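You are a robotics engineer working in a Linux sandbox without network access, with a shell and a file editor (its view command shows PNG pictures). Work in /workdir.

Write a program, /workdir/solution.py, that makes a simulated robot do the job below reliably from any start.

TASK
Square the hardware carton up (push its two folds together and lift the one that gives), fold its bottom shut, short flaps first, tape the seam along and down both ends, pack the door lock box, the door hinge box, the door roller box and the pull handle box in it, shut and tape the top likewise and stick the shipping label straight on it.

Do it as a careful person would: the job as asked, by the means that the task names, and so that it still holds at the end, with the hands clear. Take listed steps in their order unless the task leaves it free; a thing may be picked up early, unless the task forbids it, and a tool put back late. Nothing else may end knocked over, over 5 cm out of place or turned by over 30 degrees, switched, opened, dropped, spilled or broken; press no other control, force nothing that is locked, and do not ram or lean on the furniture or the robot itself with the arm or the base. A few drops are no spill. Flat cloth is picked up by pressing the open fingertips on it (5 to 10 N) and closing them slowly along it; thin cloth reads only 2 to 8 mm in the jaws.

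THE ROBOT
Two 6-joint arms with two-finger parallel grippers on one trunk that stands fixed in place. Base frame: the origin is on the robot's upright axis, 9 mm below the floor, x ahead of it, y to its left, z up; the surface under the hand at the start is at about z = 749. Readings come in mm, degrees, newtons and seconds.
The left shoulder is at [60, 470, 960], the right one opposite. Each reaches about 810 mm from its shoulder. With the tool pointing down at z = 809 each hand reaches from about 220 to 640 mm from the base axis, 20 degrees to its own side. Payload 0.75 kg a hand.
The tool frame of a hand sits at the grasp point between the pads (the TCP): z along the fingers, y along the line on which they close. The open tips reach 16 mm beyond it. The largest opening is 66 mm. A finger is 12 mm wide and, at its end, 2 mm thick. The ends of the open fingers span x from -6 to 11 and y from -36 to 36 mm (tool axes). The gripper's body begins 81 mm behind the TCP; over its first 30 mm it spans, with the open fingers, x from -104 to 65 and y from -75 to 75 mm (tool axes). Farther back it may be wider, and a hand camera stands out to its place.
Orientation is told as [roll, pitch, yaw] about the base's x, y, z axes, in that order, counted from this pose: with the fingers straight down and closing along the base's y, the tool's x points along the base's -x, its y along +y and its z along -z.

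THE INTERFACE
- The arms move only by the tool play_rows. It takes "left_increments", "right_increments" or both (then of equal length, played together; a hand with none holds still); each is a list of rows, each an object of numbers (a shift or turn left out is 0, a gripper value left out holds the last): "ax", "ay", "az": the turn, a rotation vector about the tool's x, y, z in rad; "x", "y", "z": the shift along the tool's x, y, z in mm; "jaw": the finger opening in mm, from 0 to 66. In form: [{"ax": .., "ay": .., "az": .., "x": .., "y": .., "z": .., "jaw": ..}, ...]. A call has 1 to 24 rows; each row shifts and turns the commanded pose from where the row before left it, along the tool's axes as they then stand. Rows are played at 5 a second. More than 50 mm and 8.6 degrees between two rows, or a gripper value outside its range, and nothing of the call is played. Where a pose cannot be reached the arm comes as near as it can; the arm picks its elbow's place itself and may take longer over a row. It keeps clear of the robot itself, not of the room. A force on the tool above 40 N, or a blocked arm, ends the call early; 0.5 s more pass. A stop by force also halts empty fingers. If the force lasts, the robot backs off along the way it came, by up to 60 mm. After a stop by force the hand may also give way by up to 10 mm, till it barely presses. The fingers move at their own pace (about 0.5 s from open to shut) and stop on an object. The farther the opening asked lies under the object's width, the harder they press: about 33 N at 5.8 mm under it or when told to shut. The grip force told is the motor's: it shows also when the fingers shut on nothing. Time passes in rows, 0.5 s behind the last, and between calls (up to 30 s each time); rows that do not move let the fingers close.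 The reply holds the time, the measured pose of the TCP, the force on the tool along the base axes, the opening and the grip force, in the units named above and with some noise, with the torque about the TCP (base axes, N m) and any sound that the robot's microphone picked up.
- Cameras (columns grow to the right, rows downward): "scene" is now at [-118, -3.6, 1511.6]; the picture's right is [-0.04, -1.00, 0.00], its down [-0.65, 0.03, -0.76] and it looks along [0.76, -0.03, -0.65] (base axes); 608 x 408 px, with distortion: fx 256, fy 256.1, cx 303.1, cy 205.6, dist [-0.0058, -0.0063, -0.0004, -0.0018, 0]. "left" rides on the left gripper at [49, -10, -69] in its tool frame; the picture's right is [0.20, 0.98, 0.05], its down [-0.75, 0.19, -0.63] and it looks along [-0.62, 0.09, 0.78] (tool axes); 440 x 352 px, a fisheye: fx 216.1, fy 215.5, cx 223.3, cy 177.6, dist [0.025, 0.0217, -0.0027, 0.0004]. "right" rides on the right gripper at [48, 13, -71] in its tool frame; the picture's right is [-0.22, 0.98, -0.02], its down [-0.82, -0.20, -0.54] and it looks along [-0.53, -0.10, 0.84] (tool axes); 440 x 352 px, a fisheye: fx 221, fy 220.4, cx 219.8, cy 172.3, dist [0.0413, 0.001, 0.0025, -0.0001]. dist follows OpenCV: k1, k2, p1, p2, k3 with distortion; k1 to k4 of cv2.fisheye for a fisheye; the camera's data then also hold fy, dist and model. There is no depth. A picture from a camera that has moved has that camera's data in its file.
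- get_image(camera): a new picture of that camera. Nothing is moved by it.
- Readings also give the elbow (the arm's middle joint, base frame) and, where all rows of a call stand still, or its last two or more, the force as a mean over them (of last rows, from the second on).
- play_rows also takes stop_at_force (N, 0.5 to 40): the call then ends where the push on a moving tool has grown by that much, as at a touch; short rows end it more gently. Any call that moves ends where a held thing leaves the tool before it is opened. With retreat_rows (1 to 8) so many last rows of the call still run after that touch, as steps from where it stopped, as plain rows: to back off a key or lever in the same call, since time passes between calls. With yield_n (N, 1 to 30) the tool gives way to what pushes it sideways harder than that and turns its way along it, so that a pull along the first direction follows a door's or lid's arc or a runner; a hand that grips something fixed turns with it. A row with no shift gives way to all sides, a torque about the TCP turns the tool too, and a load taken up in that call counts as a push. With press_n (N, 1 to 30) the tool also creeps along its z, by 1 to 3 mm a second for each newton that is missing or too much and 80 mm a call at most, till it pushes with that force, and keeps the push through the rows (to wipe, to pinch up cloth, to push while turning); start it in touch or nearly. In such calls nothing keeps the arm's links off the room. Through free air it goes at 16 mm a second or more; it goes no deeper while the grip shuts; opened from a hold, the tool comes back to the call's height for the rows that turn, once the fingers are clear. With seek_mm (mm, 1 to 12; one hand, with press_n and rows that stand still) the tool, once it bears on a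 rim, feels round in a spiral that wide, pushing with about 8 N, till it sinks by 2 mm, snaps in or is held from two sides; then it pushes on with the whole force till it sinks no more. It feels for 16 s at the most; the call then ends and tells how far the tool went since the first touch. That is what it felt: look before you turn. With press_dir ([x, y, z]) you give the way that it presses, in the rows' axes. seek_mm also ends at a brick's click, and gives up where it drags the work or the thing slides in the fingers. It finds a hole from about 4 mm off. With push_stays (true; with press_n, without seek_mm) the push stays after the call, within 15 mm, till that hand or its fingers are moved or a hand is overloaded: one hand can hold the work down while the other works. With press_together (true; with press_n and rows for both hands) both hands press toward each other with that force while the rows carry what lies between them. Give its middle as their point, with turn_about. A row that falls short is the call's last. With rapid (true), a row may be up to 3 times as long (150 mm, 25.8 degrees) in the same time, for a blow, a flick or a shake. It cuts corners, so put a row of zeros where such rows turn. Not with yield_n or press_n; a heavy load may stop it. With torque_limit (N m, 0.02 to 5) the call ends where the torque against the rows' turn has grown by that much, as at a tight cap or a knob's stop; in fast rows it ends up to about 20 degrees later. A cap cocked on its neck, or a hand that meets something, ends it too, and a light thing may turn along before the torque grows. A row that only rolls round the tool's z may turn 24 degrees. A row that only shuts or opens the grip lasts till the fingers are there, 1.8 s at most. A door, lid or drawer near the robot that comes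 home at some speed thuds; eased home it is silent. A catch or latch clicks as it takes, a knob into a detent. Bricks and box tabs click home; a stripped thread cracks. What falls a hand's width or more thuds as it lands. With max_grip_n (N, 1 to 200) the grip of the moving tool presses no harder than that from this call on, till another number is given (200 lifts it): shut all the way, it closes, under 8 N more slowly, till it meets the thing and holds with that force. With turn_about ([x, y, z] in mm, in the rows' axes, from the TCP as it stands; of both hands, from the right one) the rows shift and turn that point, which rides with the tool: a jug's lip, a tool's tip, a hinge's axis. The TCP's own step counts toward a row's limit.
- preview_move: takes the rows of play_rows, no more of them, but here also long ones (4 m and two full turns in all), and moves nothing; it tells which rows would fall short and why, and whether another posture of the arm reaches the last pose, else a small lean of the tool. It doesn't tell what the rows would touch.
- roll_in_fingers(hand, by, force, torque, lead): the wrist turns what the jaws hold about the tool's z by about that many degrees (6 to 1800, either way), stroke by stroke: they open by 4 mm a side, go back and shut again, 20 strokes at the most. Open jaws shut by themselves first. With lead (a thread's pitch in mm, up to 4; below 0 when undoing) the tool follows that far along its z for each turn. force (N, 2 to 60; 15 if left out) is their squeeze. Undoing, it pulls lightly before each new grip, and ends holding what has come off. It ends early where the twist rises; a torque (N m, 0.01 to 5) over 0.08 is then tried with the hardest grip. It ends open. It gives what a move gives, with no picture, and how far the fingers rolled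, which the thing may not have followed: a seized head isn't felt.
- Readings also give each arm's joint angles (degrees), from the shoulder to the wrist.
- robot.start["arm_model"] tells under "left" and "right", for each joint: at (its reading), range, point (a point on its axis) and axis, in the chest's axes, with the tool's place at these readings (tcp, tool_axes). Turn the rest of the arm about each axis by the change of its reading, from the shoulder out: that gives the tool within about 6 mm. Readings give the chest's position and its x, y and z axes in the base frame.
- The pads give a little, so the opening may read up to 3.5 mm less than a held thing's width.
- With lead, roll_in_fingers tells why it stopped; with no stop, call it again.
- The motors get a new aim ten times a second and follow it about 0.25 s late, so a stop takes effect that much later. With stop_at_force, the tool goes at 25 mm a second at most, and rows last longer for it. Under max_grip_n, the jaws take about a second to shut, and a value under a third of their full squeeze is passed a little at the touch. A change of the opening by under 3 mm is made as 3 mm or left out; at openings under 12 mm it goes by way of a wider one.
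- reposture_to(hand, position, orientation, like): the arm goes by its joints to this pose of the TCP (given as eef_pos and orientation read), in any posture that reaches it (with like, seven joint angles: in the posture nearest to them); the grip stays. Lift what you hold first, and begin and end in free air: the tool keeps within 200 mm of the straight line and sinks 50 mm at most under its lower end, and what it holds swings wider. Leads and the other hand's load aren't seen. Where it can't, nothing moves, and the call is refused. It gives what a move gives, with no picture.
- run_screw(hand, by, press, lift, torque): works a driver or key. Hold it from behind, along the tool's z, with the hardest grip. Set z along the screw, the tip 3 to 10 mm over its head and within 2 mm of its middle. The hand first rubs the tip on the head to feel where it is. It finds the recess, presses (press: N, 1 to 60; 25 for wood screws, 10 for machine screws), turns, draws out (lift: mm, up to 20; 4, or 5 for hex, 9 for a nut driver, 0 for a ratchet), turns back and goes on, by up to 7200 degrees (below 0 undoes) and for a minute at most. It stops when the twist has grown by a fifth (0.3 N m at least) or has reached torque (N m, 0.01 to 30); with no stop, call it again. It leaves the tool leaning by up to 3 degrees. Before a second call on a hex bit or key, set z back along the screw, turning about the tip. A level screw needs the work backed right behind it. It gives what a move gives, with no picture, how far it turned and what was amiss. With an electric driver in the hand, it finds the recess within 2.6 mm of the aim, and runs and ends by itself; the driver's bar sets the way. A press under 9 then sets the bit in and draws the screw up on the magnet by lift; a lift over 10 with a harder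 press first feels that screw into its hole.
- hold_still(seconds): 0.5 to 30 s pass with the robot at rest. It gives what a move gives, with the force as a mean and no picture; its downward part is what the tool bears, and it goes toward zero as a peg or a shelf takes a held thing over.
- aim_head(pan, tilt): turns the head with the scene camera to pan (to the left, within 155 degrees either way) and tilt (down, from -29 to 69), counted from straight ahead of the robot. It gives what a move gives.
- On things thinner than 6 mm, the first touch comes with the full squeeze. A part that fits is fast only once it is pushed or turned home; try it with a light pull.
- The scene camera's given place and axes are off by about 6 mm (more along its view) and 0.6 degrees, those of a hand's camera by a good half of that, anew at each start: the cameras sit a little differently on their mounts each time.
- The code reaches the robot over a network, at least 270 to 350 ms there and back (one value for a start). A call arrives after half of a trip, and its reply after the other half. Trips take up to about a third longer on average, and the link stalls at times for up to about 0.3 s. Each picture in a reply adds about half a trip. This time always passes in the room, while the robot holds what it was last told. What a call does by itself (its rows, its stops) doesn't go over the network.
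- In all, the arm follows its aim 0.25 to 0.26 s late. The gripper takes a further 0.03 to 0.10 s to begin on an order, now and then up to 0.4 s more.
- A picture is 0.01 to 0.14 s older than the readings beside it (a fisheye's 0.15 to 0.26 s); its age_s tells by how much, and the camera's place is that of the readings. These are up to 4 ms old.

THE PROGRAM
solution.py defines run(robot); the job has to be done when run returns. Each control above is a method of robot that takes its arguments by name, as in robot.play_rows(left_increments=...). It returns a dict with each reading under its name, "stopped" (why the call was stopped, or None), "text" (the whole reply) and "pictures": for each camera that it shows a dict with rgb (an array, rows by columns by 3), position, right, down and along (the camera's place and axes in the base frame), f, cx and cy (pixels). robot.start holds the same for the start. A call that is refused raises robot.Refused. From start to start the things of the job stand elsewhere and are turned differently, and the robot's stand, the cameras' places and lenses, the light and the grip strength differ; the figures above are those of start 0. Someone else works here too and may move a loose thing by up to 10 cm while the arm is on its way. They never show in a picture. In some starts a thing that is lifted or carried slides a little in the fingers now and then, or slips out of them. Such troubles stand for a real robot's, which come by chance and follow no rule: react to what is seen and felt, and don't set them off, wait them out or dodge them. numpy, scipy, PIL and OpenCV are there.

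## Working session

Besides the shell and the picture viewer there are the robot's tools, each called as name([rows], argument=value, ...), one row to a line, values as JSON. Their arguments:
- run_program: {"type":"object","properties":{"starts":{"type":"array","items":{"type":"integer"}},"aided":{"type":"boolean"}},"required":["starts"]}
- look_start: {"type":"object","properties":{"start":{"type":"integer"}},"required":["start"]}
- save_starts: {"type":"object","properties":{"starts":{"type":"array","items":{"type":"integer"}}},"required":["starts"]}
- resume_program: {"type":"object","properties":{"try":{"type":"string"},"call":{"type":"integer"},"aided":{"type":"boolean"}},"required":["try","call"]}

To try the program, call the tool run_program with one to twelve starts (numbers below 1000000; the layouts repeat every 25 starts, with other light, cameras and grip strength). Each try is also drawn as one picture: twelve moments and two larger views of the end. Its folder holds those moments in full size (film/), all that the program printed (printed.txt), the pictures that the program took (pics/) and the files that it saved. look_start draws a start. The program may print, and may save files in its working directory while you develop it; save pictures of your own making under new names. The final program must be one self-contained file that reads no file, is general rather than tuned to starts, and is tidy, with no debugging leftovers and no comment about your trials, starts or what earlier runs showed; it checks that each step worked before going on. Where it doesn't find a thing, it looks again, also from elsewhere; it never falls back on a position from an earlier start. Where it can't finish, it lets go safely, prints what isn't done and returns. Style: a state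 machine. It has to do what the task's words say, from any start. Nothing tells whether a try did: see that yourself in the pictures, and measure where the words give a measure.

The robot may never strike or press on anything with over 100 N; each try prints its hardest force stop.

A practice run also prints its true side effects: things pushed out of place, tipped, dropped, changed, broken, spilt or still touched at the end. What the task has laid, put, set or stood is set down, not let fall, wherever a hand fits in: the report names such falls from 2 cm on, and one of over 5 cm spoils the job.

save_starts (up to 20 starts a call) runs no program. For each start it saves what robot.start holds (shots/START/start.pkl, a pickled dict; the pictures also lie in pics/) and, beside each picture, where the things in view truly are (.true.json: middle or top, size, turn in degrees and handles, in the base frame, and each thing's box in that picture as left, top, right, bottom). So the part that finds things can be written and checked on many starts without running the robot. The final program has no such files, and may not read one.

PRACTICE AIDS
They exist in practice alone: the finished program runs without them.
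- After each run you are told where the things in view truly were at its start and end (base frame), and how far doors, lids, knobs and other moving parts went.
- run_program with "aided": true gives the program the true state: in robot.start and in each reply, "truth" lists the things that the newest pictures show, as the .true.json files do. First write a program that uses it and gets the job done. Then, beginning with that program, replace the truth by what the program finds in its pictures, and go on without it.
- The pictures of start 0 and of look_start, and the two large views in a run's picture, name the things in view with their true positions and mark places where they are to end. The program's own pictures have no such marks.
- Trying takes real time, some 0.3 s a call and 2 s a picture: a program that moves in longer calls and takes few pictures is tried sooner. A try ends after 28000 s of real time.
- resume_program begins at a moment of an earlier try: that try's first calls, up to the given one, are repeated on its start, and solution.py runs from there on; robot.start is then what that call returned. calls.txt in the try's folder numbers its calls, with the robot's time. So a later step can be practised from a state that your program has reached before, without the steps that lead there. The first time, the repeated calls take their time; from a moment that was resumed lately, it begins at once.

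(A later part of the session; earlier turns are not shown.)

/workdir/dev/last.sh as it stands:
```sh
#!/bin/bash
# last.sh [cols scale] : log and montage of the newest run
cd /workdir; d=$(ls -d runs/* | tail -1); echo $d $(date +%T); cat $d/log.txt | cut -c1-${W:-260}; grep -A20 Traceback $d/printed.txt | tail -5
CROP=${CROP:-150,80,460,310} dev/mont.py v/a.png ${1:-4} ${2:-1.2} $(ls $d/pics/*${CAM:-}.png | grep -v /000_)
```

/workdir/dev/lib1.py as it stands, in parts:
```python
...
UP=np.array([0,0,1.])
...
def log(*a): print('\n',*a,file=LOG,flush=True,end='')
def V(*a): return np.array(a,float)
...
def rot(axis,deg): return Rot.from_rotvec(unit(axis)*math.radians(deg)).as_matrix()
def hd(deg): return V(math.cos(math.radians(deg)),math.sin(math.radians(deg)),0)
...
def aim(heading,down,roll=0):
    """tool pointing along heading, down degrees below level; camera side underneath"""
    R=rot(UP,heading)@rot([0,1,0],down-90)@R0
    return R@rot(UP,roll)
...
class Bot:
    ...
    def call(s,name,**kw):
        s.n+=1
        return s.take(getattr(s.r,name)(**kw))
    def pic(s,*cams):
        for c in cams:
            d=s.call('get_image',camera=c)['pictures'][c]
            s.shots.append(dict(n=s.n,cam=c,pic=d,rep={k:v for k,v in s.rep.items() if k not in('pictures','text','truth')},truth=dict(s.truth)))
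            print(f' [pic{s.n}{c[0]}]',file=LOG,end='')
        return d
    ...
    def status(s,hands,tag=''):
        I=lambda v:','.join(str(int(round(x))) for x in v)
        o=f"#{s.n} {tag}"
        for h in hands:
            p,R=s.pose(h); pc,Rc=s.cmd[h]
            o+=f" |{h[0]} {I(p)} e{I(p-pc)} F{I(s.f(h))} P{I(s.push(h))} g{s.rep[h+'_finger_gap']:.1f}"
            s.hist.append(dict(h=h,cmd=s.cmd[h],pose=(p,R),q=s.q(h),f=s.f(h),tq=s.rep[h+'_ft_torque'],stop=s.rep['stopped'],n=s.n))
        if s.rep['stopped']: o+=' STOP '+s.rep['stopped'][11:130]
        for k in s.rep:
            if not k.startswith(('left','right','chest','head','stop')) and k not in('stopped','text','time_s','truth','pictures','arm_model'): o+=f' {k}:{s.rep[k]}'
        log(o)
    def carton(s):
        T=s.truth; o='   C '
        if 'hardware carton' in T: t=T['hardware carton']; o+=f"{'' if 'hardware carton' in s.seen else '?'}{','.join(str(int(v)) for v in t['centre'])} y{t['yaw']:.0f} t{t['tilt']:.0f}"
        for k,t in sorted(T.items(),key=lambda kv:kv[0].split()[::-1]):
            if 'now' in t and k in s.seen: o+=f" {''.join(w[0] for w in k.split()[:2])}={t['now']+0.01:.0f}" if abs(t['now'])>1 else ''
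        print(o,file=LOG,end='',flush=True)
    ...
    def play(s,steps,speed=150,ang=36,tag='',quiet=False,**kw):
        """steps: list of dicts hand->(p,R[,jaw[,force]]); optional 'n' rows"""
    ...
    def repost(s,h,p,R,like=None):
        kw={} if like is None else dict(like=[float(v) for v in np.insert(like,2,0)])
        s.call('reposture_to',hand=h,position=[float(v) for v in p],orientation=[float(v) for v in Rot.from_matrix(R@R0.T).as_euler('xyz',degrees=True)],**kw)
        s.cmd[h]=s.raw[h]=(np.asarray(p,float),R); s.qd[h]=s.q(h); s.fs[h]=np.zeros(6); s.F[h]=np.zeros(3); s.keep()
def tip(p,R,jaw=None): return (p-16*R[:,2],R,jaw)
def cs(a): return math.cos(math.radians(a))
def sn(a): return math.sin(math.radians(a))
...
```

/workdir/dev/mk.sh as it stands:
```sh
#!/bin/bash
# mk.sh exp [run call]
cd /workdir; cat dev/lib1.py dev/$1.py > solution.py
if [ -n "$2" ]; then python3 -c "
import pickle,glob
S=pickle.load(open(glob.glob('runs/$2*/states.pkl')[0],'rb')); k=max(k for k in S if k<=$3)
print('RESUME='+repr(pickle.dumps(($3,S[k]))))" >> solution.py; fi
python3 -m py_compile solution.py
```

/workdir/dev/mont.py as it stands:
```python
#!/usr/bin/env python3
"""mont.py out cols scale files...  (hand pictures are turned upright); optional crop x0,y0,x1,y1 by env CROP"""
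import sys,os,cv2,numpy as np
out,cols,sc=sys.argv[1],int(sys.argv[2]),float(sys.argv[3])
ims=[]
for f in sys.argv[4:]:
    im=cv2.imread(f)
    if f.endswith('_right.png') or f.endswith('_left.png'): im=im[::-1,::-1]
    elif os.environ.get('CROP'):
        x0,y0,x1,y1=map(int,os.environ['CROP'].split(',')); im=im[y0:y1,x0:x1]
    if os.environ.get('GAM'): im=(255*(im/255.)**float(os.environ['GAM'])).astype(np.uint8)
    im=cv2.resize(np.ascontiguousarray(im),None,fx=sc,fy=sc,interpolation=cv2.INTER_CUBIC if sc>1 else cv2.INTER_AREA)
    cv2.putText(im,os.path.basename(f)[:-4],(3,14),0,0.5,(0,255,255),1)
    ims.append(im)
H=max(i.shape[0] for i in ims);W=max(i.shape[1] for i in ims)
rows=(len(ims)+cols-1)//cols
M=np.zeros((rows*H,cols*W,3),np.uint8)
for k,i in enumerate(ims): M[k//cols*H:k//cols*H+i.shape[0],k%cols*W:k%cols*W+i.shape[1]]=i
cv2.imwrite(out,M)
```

View /workdir/v/a.png

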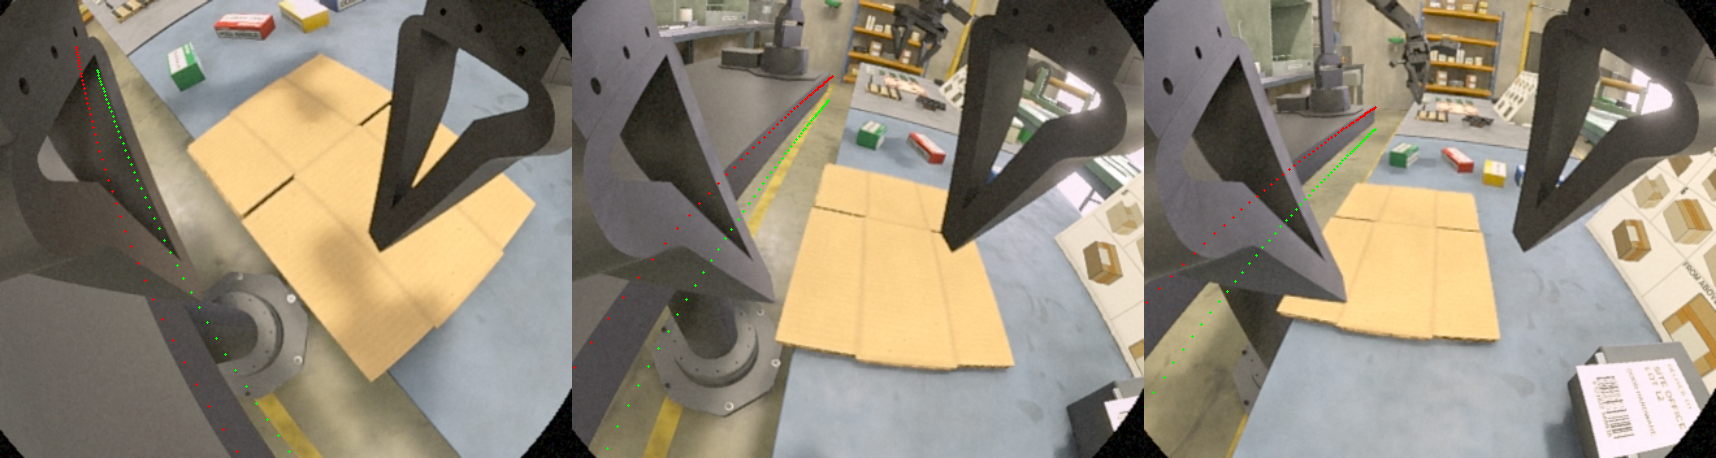

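```bash
cd /workdir; cat > dev/e3.py <<'EOF'
def cfr(b):
    t=b.truth['hardware carton']; c=V(*t['centre']); c[2]=750; yaw=t['yaw']; return c,yaw,hd(yaw),hd(yaw+90)
def pad(p,R): return tip(p+np.sign(R[2,1])*33*R[:,1],R)
def main(b):
    b.call('aim_head',pan=0,tilt=50)
    b.repost('left',V(330,300,950),aim(0,70,90)); b.repost('right',V(350,-200,950),aim(0,90))
    c,yaw,X,Y=cfr(b)
    R=aim(yaw+90,90)
    b.play([{'right':tip(c+X*75+UP*40,R),'left':(None,None,0)},{'right':tip(c+X*75+UP*11,R)+(-UP*4,),'speed':40}]); b.carton()
    b.play([{'right':tip(V(440,-40,761),aim(0,90))+(-UP*4,),'speed':40}]); b.carton()
    c,yaw,X,Y=cfr(b)
    RR=aim(yaw+180,75,90); RL=aim(yaw+90,60,90)
    b.play([{'right':tip(V(440,-40,820),aim(0,90))},{'right':pad(c+X*275+UP*50,RR)},{'left':tip(c+X*15-Y*142+UP*40,RL)}],quiet=True)
    for z in (10,6,2,-2): b.play([{'left':tip(c+X*15-Y*142+UP*z,RL)}],speed=50)
    b.play([{'left':tip(c+X*15-Y*142+UP*25,RL)},{'left':tip(c+X*15-Y*142+UP*5,RL)}],speed=50); b.pic('left')
    b.play([{'left':tip(c+X*15-Y*116+UP*5,RL)}],speed=20); b.carton(); b.pic('left')
    b.play([{'left':tip(c+X*15-Y*116+UP*1,RL)+(-UP*10,),'n':5}],speed=20); b.carton(); b.pic('left')
    c,yaw,X,Y=cfr(b)
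    b.play([{'right':pad(c+X*275+UP*3,RR)},{'right':pad(c+X*254+UP*3,RR)+(-X*3,),'speed':30}]); b.carton()
    for a in (4,8,14,20,30,45,60):
        r=146
        b.play([{'right':pad(c+X*(105+r*cs(a))+UP*(r*sn(a)),RR)+(-X*2,)}],speed=40);b.carton()
    b.pic('scene','left','right')
EOF
dev/mk.sh e3
```

```text
(no output)
```

run_program(starts=[7], aided=true)

```text
start 7: the program ran to its end; ended at 41 s after 27 calls; force stops 0; side effects: none; picture: runs/011_start7/film.png
truly, at the start (base frame, mm): hardware carton middle [399.0, 17.0, 751.0], turned -87.0 degrees; door lock box middle [693.0, 240.0, 769.0], turned 177.0 degrees; hardware carton inside top [354.0, 15.0, 828.0], turned -87.0 degrees; door hinge box middle [576.0, 241.0, 765.0], turned 81.0 degrees; door roller box middle [345.0, 280.0, 770.0], turned -104.0 degrees; pull handle box middle [482.0, 303.0, 764.0], turned 116.0 degrees; shipping label middle [639.0, -331.0, 825.0], turned -88.0 degrees; hardware carton back bottom flap middle [317.0, -136.0, 760.0], turned to 0.0 degrees (shut 90.0, open 0.0); hardware carton front bottom flap middle [310.0, 13.0, 751.0], turned to 0.0 degrees (shut 90.0, open 0.0); hardware carton left bottom flap middle [312.0, 44.0, 758.0], turned to 0.0 degrees (shut 90.0, open 0.0); hardware carton left wall middle [397.0, 48.0, 758.0], turned to 2.0 degrees (shut 90.0, open 0.0); hardware carton back wall middle [406.0, -132.0, 760.0], turned to 178.0 degrees (shut 90.0, open 0.0); hardware carton left top flap middle [482.0, 52.0, 758.0], turned to 0.0 degrees (shut 90.0, open 0.0); hardware carton back top flap middle [494.0, -128.0, 760.0], turned to 0.0 degrees (shut 90.0, open 0.0); hardware carton front top flap middle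 [487.0, 22.0, 751.0], turned to 0.0 degrees (shut 90.0, open 0.0)
truly, at the end (base frame, mm): hardware carton middle [422.0, 47.0, 751.0], turned -84.0 degrees; door lock box middle [693.0, 240.0, 769.0], turned 177.0 degrees; hardware carton inside top [378.0, 43.0, 828.0], turned -84.0 degrees; door hinge box middle [576.0, 241.0, 765.0], turned 81.0 degrees; door roller box middle [345.0, 280.0, 770.0], turned -104.0 degrees; pull handle box middle [482.0, 303.0, 764.0], turned 116.0 degrees; shipping label middle [639.0, -331.0, 825.0], turned -88.0 degrees; hardware carton front bottom flap middle [334.0, 39.0, 751.0], turned to 0.0 degrees (shut 90.0, open 0.0); hardware carton left bottom flap middle [335.0, 69.0, 758.0], turned to 0.0 degrees (shut 90.0, open 0.0); hardware carton back bottom flap middle [348.0, -111.0, 760.0], turned to 0.0 degrees (shut 90.0, open 0.0); hardware carton left wall middle [419.0, 77.0, 758.0], turned to 2.0 degrees (shut 90.0, open 0.0); hardware carton back wall middle [437.0, -102.0, 760.0], turned to 178.0 degrees (shut 90.0, open 0.0); hardware carton back top flap middle [525.0, -93.0, 760.0], turned to 0.0 degrees (shut 90.0, open 0.0); hardware carton front top flap middle [511.0, 56.0, 751.0], turned to 0.0 degrees (shut 90.0, open 0.0); hardware carton left top flap middle [504.0, 86.0, 758.0], turned to 0.0 degrees (shut 90.0, open 0.0); label feeder middle [665.0, -330.0, 787.0], turned -88.0 degrees
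truly, parts that move: hardware carton back bottom flap turns from 90 (shut) to 0 (open) degrees: 0 at the start, 0 to 0 on the way, 0 at the end; hardware carton front bottom flap turns from 90 (shut) to 0 (open) degrees: 0 at the start, 0 to 0 on the way, 0 at the end; hardware carton left bottom flap turns from 90 (shut) to 0 (open) degrees: 0 at the start, 0 to 0 on the way, 0 at the end; hardware carton left wall turns from 90 (shut) to 0 (open) degrees: 2 at the start, 2 to 2 on the way, 2 at the end; hardware carton back wall turns from 90 (shut) to 0 (open) degrees: 178 at the start, 178 to 178 on the way, 178 at the end; hardware carton left top flap turns from 90 (shut) to 0 (open) degrees: 0 at the start, 0 to 0 on the way, 0 at the end; hardware carton back top flap turns from 90 (shut) to 0 (open) degrees: 0 at the start, 0 to 0 on the way, 0 at the end; hardware carton front top flap turns from 90 (shut) to 0 (open) degrees: 0 at the start, 0 to 0 on the way, 0 at the end
```

```bash
cd /workdir; dev/last.sh 3 1.1
```

```text
runs/011_start7 22:06:32

 #4  |l 330,301,950 e0,1,0 F2,-1,-5 P-1,0,2 g0.0 |r 402,-59,777 e-1,-1,0 F0,0,6 P1,1,-5 g65.9   C 399,17,751 y-87 t0 bw=178 lw=2
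 #5  |r 437,-39,777 e-3,1,0 F-14,-14,5 P1,0,-4 g65.9   C 422,34,751 y-84 t0 bw=178 lw=2
 #7  |l 275,3,804 e1,0,30 F-2,10,4 P4,-8,-9 g0.0
 #8  |l 276,3,804 e1,0,34 F-2,10,4 P5,-9,-9 g0.0
 #9  |l 276,3,804 e1,0,38 F-2,10,3 P5,-10,-10 g0.0
 #10  |l 276,3,804 e1,0,42 F-1,10,5 P6,-11,-11 g0.0
 #11  |l 275,2,810 e1,-1,41 F-1,5,3 P6,-11,-10 g0.0 [pic12l]
 #13  |l 301,6,807 e0,0,38 F-4,11,3 P6,-11,-9 g0.0   C 422,34,751 y-84 t0 bw=178 lw=2 [pic14l]
 #15  |l 299,9,795 e-1,3,30 F-1,3,2 P6,-10,-12 g0.0   C 422,34,751 y-84 t0 bw=178 lw=2 [pic16l]
 #17  |r 439,-180,779 e-7,11,2 F-9,-6,2 P-1,-1,1 g65.9   C 422,47,751 y-84 t0 bw=178 lw=2
 #18  |r 440,-180,783 e-6,8,-1 F0,0,-6 P0,0,3 g65.9   C 422,47,751 y-84 t0 bw=178 lw=2
 #19  |r 440,-179,793 e-5,7,-1 F0,-1,-6 P0,0,3 g65.9   C 422,47,751 y-84 t0 bw=178 lw=2
 #20  |r 440,-176,808 e-5,7,-1 F0,-1,-6 P-1,0,3 g65.9   C 422,47,751 y-84 t0 bw=178 lw=2
 #21  |r 440,-172,823 e-5,8,-1 F0,-1,-5 P0,0,3 g65.9   C 422,47,751 y-84 t0 bw=178 lw=2
 #22  |r 439,-161,846 e-5,8,-1 F1,-1,-5 P0,0,3 g65.9   C 422,47,751 y-84 t0 bw=178 lw=2
 #23  |r 435,-138,877 e-6,8,-1 F-1,-2,-6 P0,0,3 g65.9   C 422,47,751 y-84 t0 bw=178 lw=2
 #24  |r 432,-108,903 e-6,8,2 F-10,-8,-1 P-1,0,0 g65.9   C 422,47,751 y-84 t0 bw=178 lw=2 [pic25s] [pic26l] [pic27r]
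```

View /workdir/v/a.png

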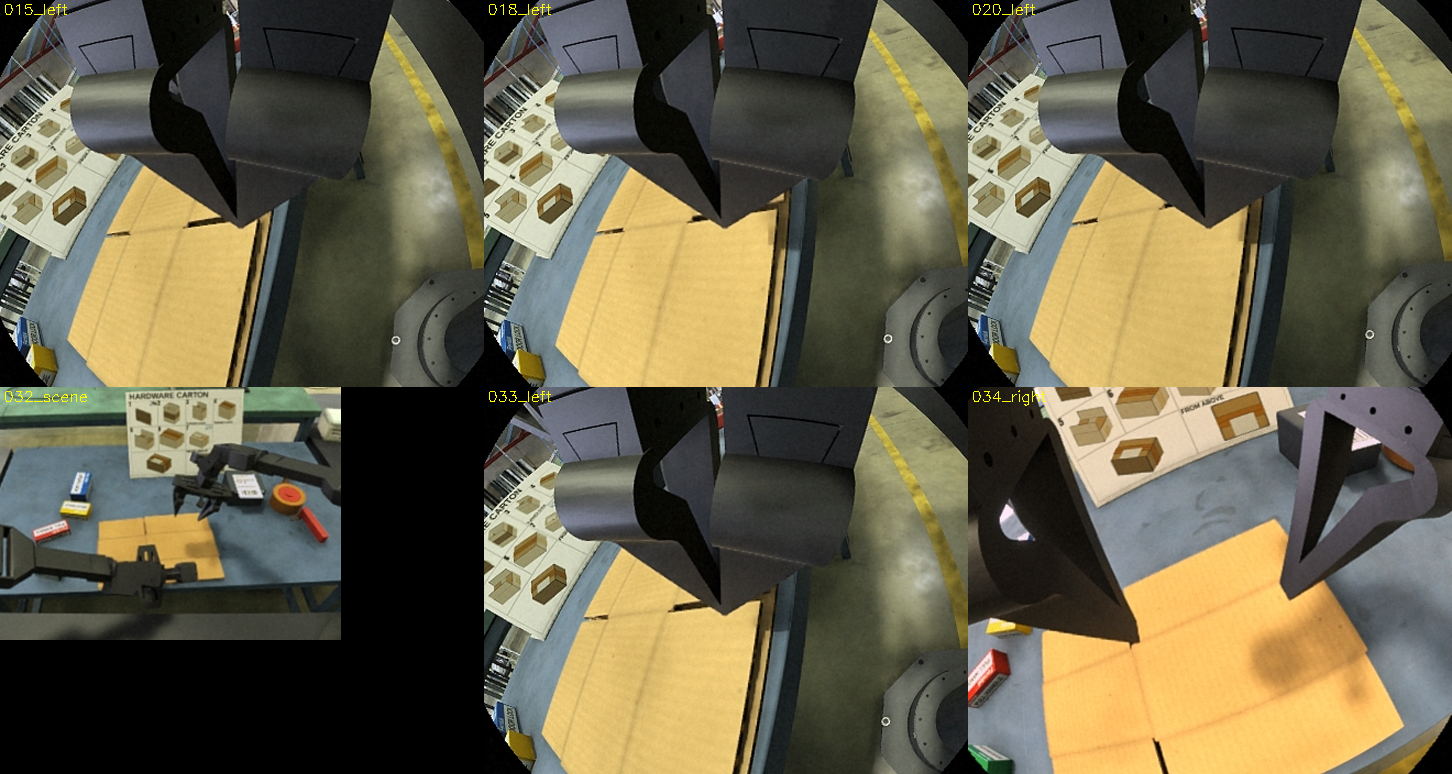

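```bash
cd /workdir; python3 - <<'EOF'
s=open('dev/lib1.py').read()
a=s.index("        for k in s.rep:\n"); b=s.index("        log(o)\n")
s=s[:a]+'''        std=('eef_pos','orientation','ft_','mean force','finger_gap','grip_force','joint angles','elbow','joints allow','chest ','head pan','time_s','stops so far','stopped in')
        for l in s.rep['text'].split('\\n'):
            if not any(k in l[:25] for k in std): o+=' <<'+l[:200]+'>>'
'''+s[b:]
s=s.replace("def cs(a)","def cfr(b):\n    t=b.truth['hardware carton']; c=V(*t['centre']); c[2]=750; yaw=t['yaw']; return c,yaw,hd(yaw),hd(yaw+90)\ndef pad(p,R): return tip(p+np.sign(R[2,1])*33*R[:,1],R)\ndef cs(a)")
open('dev/lib1.py','w').write(s)
EOF
cat > dev/e3.py <<'EOF'
def main(b):
    b.call('aim_head',pan=0,tilt=50)
    b.repost('left',V(330,300,950),aim(-80,70)); b.repost('right',V(350,-200,950),aim(0,90))
    c,yaw,X,Y=cfr(b)
    R=rot([1,0,0],-2.5)@aim(yaw+90,90)
    b.play([{'right':tip(c+X*75+UP*40,R),'left':(None,None,0)},{'right':tip(c+X*75+UP*11,R)+(-UP*4,),'speed':40}]); b.carton()
    b.play([{'right':tip(V(440,-40,761),R)+(-UP*5,),'speed':40}]); b.carton()
    c,yaw,X,Y=cfr(b)
    RR=aim(yaw+180,75,90); RL=rot(X,22)@aim(yaw,88)
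    b.play([{'right':tip(V(440,-40,820),aim(0,90))},{'right':pad(c+X*275+UP*50,RR)}],quiet=True)
    b.play([{'left':tip(c+X*15-Y*138+UP*40,RL)}])
    for z in (8,4,0,-4): b.play([{'left':tip(c+X*15-Y*138+UP*z,RL)}],speed=50)
    b.play([{'left':tip(c+X*15-Y*138+UP*25,RL)},{'left':tip(c+X*15-Y*138+UP*3,RL)}],speed=50); b.pic('left')
    b.play([{'left':tip(c+X*15-Y*116+UP*3,RL)}],speed=20); b.carton(); b.pic('left')
    b.play([{'left':tip(c+X*15-Y*116+UP*0,RL)+(-UP*10,),'n':5}],speed=20); b.carton(); b.pic('left')
    c,yaw,X,Y=cfr(b)
    b.play([{'right':pad(c+X*275+UP*3,RR)},{'right':pad(c+X*254+UP*3,RR)+(-X*3,),'speed':30}]); b.carton()
    for a in (4,8,14,20,30,45,60):
        r=146
        b.play([{'right':pad(c+X*(105+r*cs(a))+UP*(r*sn(a)),RR)+(-X*2,)}],speed=40);b.carton()
    b.pic('scene','left','right')
EOF
dev/mk.sh e3
```

```text
(no output)
```

run_program(starts=[7], aided=true)

```text
start 7: the program ran to its end; ended at 43 s after 28 calls; force stops 0; side effects: hp carton front bottom is still touched; picture: runs/012_start7/film.png
truly, at the start (base frame, mm): hardware carton middle [399.0, 17.0, 751.0], turned -87.0 degrees; door lock box middle [693.0, 240.0, 769.0], turned 177.0 degrees; hardware carton inside top [354.0, 15.0, 828.0], turned -87.0 degrees; door hinge box middle [576.0, 241.0, 765.0], turned 81.0 degrees; door roller box middle [345.0, 280.0, 770.0], turned -104.0 degrees; pull handle box middle [482.0, 303.0, 764.0], turned 116.0 degrees; shipping label middle [639.0, -331.0, 825.0], turned -88.0 degrees; hardware carton back bottom flap middle [317.0, -136.0, 760.0], turned to 0.0 degrees (shut 90.0, open 0.0); hardware carton front bottom flap middle [310.0, 13.0, 751.0], turned to 0.0 degrees (shut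 90.0, open 0.0); hardware carton left bottom flap middle [312.0, 44.0, 758.0], turned to 0.0 degrees (shut 90.0, open 0.0); hardware carton left wall middle [397.0, 48.0, 758.0], turned to 2.0 degrees (shut 90.0, open 0.0); hardware carton back wall middle [406.0, -132.0, 760.0], turned to 178.0 degrees (shut 90.0, open 0.0); hardware carton left top flap middle [482.0, 52.0, 758.0], turned to 0.0 degrees (shut 90.0, open 0.0); hardware carton back top flap middle [494.0, -128.0, 760.0], turned to 0.0 degrees (shut 90.0, open 0.0); hardware carton front top flap middle [487.0, 22.0, 751.0], turned to 0.0 degrees (shut 90.0, open 0.0)
truly, at the end (base frame, mm): door lock box middle [693.0, 240.0, 769.0], turned 177.0 degrees; hardware carton inside top [398.0, 40.0, 828.0], turned -92.0 degrees; door hinge box middle [576.0, 241.0, 765.0], turned 81.0 degrees; door roller box middle [345.0, 280.0, 770.0], turned -104.0 degrees; pull handle box middle [482.0, 303.0, 764.0], turned 116.0 degrees; shipping label middle [639.0, -331.0, 825.0], turned -88.0 degrees; hardware carton front bottom flap middle [354.0, 42.0, 751.0], turned to -0.0 degrees (shut 90.0, open 0.0); hardware carton left bottom flap middle [359.0, 71.0, 758.0], turned to 0.4 degrees (shut 90.0, open 0.0); hardware carton back bottom flap middle [348.0, -108.0, 760.0], turned to 0.0 degrees (shut 90.0, open 0.0); hardware carton left wall middle [444.0, 68.0, 758.0], turned to 2.0 degrees (shut 90.0, open 0.0); hardware carton back wall middle [437.0, -112.0, 760.0], turned to 178.0 degrees (shut 90.0, open 0.0); hardware carton back top flap middle [525.0, -115.0, 760.0], turned to 0.1 degrees (shut 90.0, open 0.0); hardware carton front top flap middle [531.0, 35.0, 751.0], turned to 0.1 degrees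 (shut 90.0, open 0.0); hardware carton left top flap middle [528.0, 65.0, 758.0], turned to 0.0 degrees (shut 90.0, open 0.0); label feeder middle [665.0, -330.0, 787.0], turned -88.0 degrees; red tape gun middle [588.0, -495.0, 779.0], turned 12.0 degrees
truly, parts that move: hardware carton back bottom flap turns from 90 (shut) to 0 (open) degrees: 0 at the start, 0 to 0 on the way, 0 at the end; hardware carton front bottom flap turns from 90 (shut) to 0 (open) degrees: 0 at the start, -0.2 to 0 on the way, -0 at the end; hardware carton left bottom flap turns from 90 (shut) to 0 (open) degrees: 0 at the start, 0 to 0.9 on the way, 0.4 at the end; hardware carton left wall turns from 90 (shut) to 0 (open) degrees: 2 at the start, 2 to 10.3 on the way, 2 at the end; hardware carton back wall turns from 90 (shut) to 0 (open) degrees: 178 at the start, 169.7 to 178 on the way, 178 at the end; hardware carton left top flap turns from 90 (shut) to 0 (open) degrees: 0 at the start, 0 to 0 on the way, 0 at the end; hardware carton back top flap turns from 90 (shut) to 0 (open) degrees: 0 at the start, 0 to 0.1 on the way, 0.1 at the end; hardware carton front top flap turns from 90 (shut) to 0 (open) degrees: 0 at the start, 0 to 0.1 on the way, 0.1 at the end
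```

```bash
cd /workdir; dev/last.sh 3 1.1
```

```text
runs/012_start7 22:08:07

 #4  |l 329,300,950 e-1,0,0 F1,-1,-5 P0,0,-1 g0.0 |r 402,-59,777 e-1,-2,0 F-6,-7,8 P1,1,-5 g65.9   C 399,17,751 y-87 t0 bw=178 lw=2
 #5  |r 438,-38,776 e-2,1,-1 F-12,-14,7 P1,1,-6 g65.8   C 435,37,751 y-92 t0 bw=178 lw=2
 #7  |l 288,28,805 e-2,1,0 F-2,9,2 P0,1,1 g0.0
 #8  |l 290,25,775 e-1,-2,2 F0,0,3 P0,1,-3 g0.0
 #9  |l 290,26,770 e-1,-1,1 F0,4,4 P0,0,-1 g0.0
 #10  |l 289,26,766 e-1,-1,1 F0,4,4 P0,0,-1 g0.0
 #11  |l 289,26,763 e-1,-1,2 F-1,5,6 P0,0,-2 g0.0
 #12  |l 289,28,768 e-2,0,0 F-2,7,4 P1,-1,0 g0.0 [pic13l]
 #14  |l 312,25,768 e-1,-1,0 F-5,10,3 P0,0,2 g0.0   C ?435,37,751 y-92 t0 bw=178 lw=2 [pic15l]
 #16  |l 312,26,766 e0,-1,1 F-2,2,13 P1,-1,-10 g0.0   C ?435,37,751 y-92 t0 bw=178 lw=2 [pic17l]
 #18  |r 427,-190,778 e0,-1,1 F-8,-12,4 P1,4,0 g65.9   C ?435,37,751 y-92 t0 bw=178 lw=2
 #19  |r 428,-190,780 e0,-4,-4 F0,-6,-8 P0,2,8 g65.9   C ?435,37,751 y-92 t0 bw=177 lw=3
 #20  |r 428,-189,790 e1,-4,-4 F0,-5,-7 P-2,1,8 g65.9   C ?435,37,751 y-92 t0 bw=173 lw=7
 #21  |r 429,-187,803 e1,-5,-6 F2,-4,-9 P-2,2,10 g65.9   C ?435,37,751 y-92 t0 bw=170 lw=10
 #22  |r 424,-170,823 e-4,7,-1 F0,-1,-6 P0,0,5 g65.9   C ?435,37,751 y-92 t0 bw=178 lw=2
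 #23  |r 424,-160,846 e-4,7,-1 F0,-2,-6 P0,0,4 g65.9   C ?435,37,751 y-92 t0 bw=178 lw=2
 #24  |r 424,-136,877 e-5,7,-1 F0,-1,-5 P0,0,4 g65.9   C ?435,37,751 y-92 t0 bw=178 lw=2
 #25  |r 425,-106,903 e-5,7,2 F-9,-8,0 P0,1,-1 g65.9   C ?435,37,751 y-92 t0 bw=178 lw=2 [pic26s] [pic27l] [pic28r]
```

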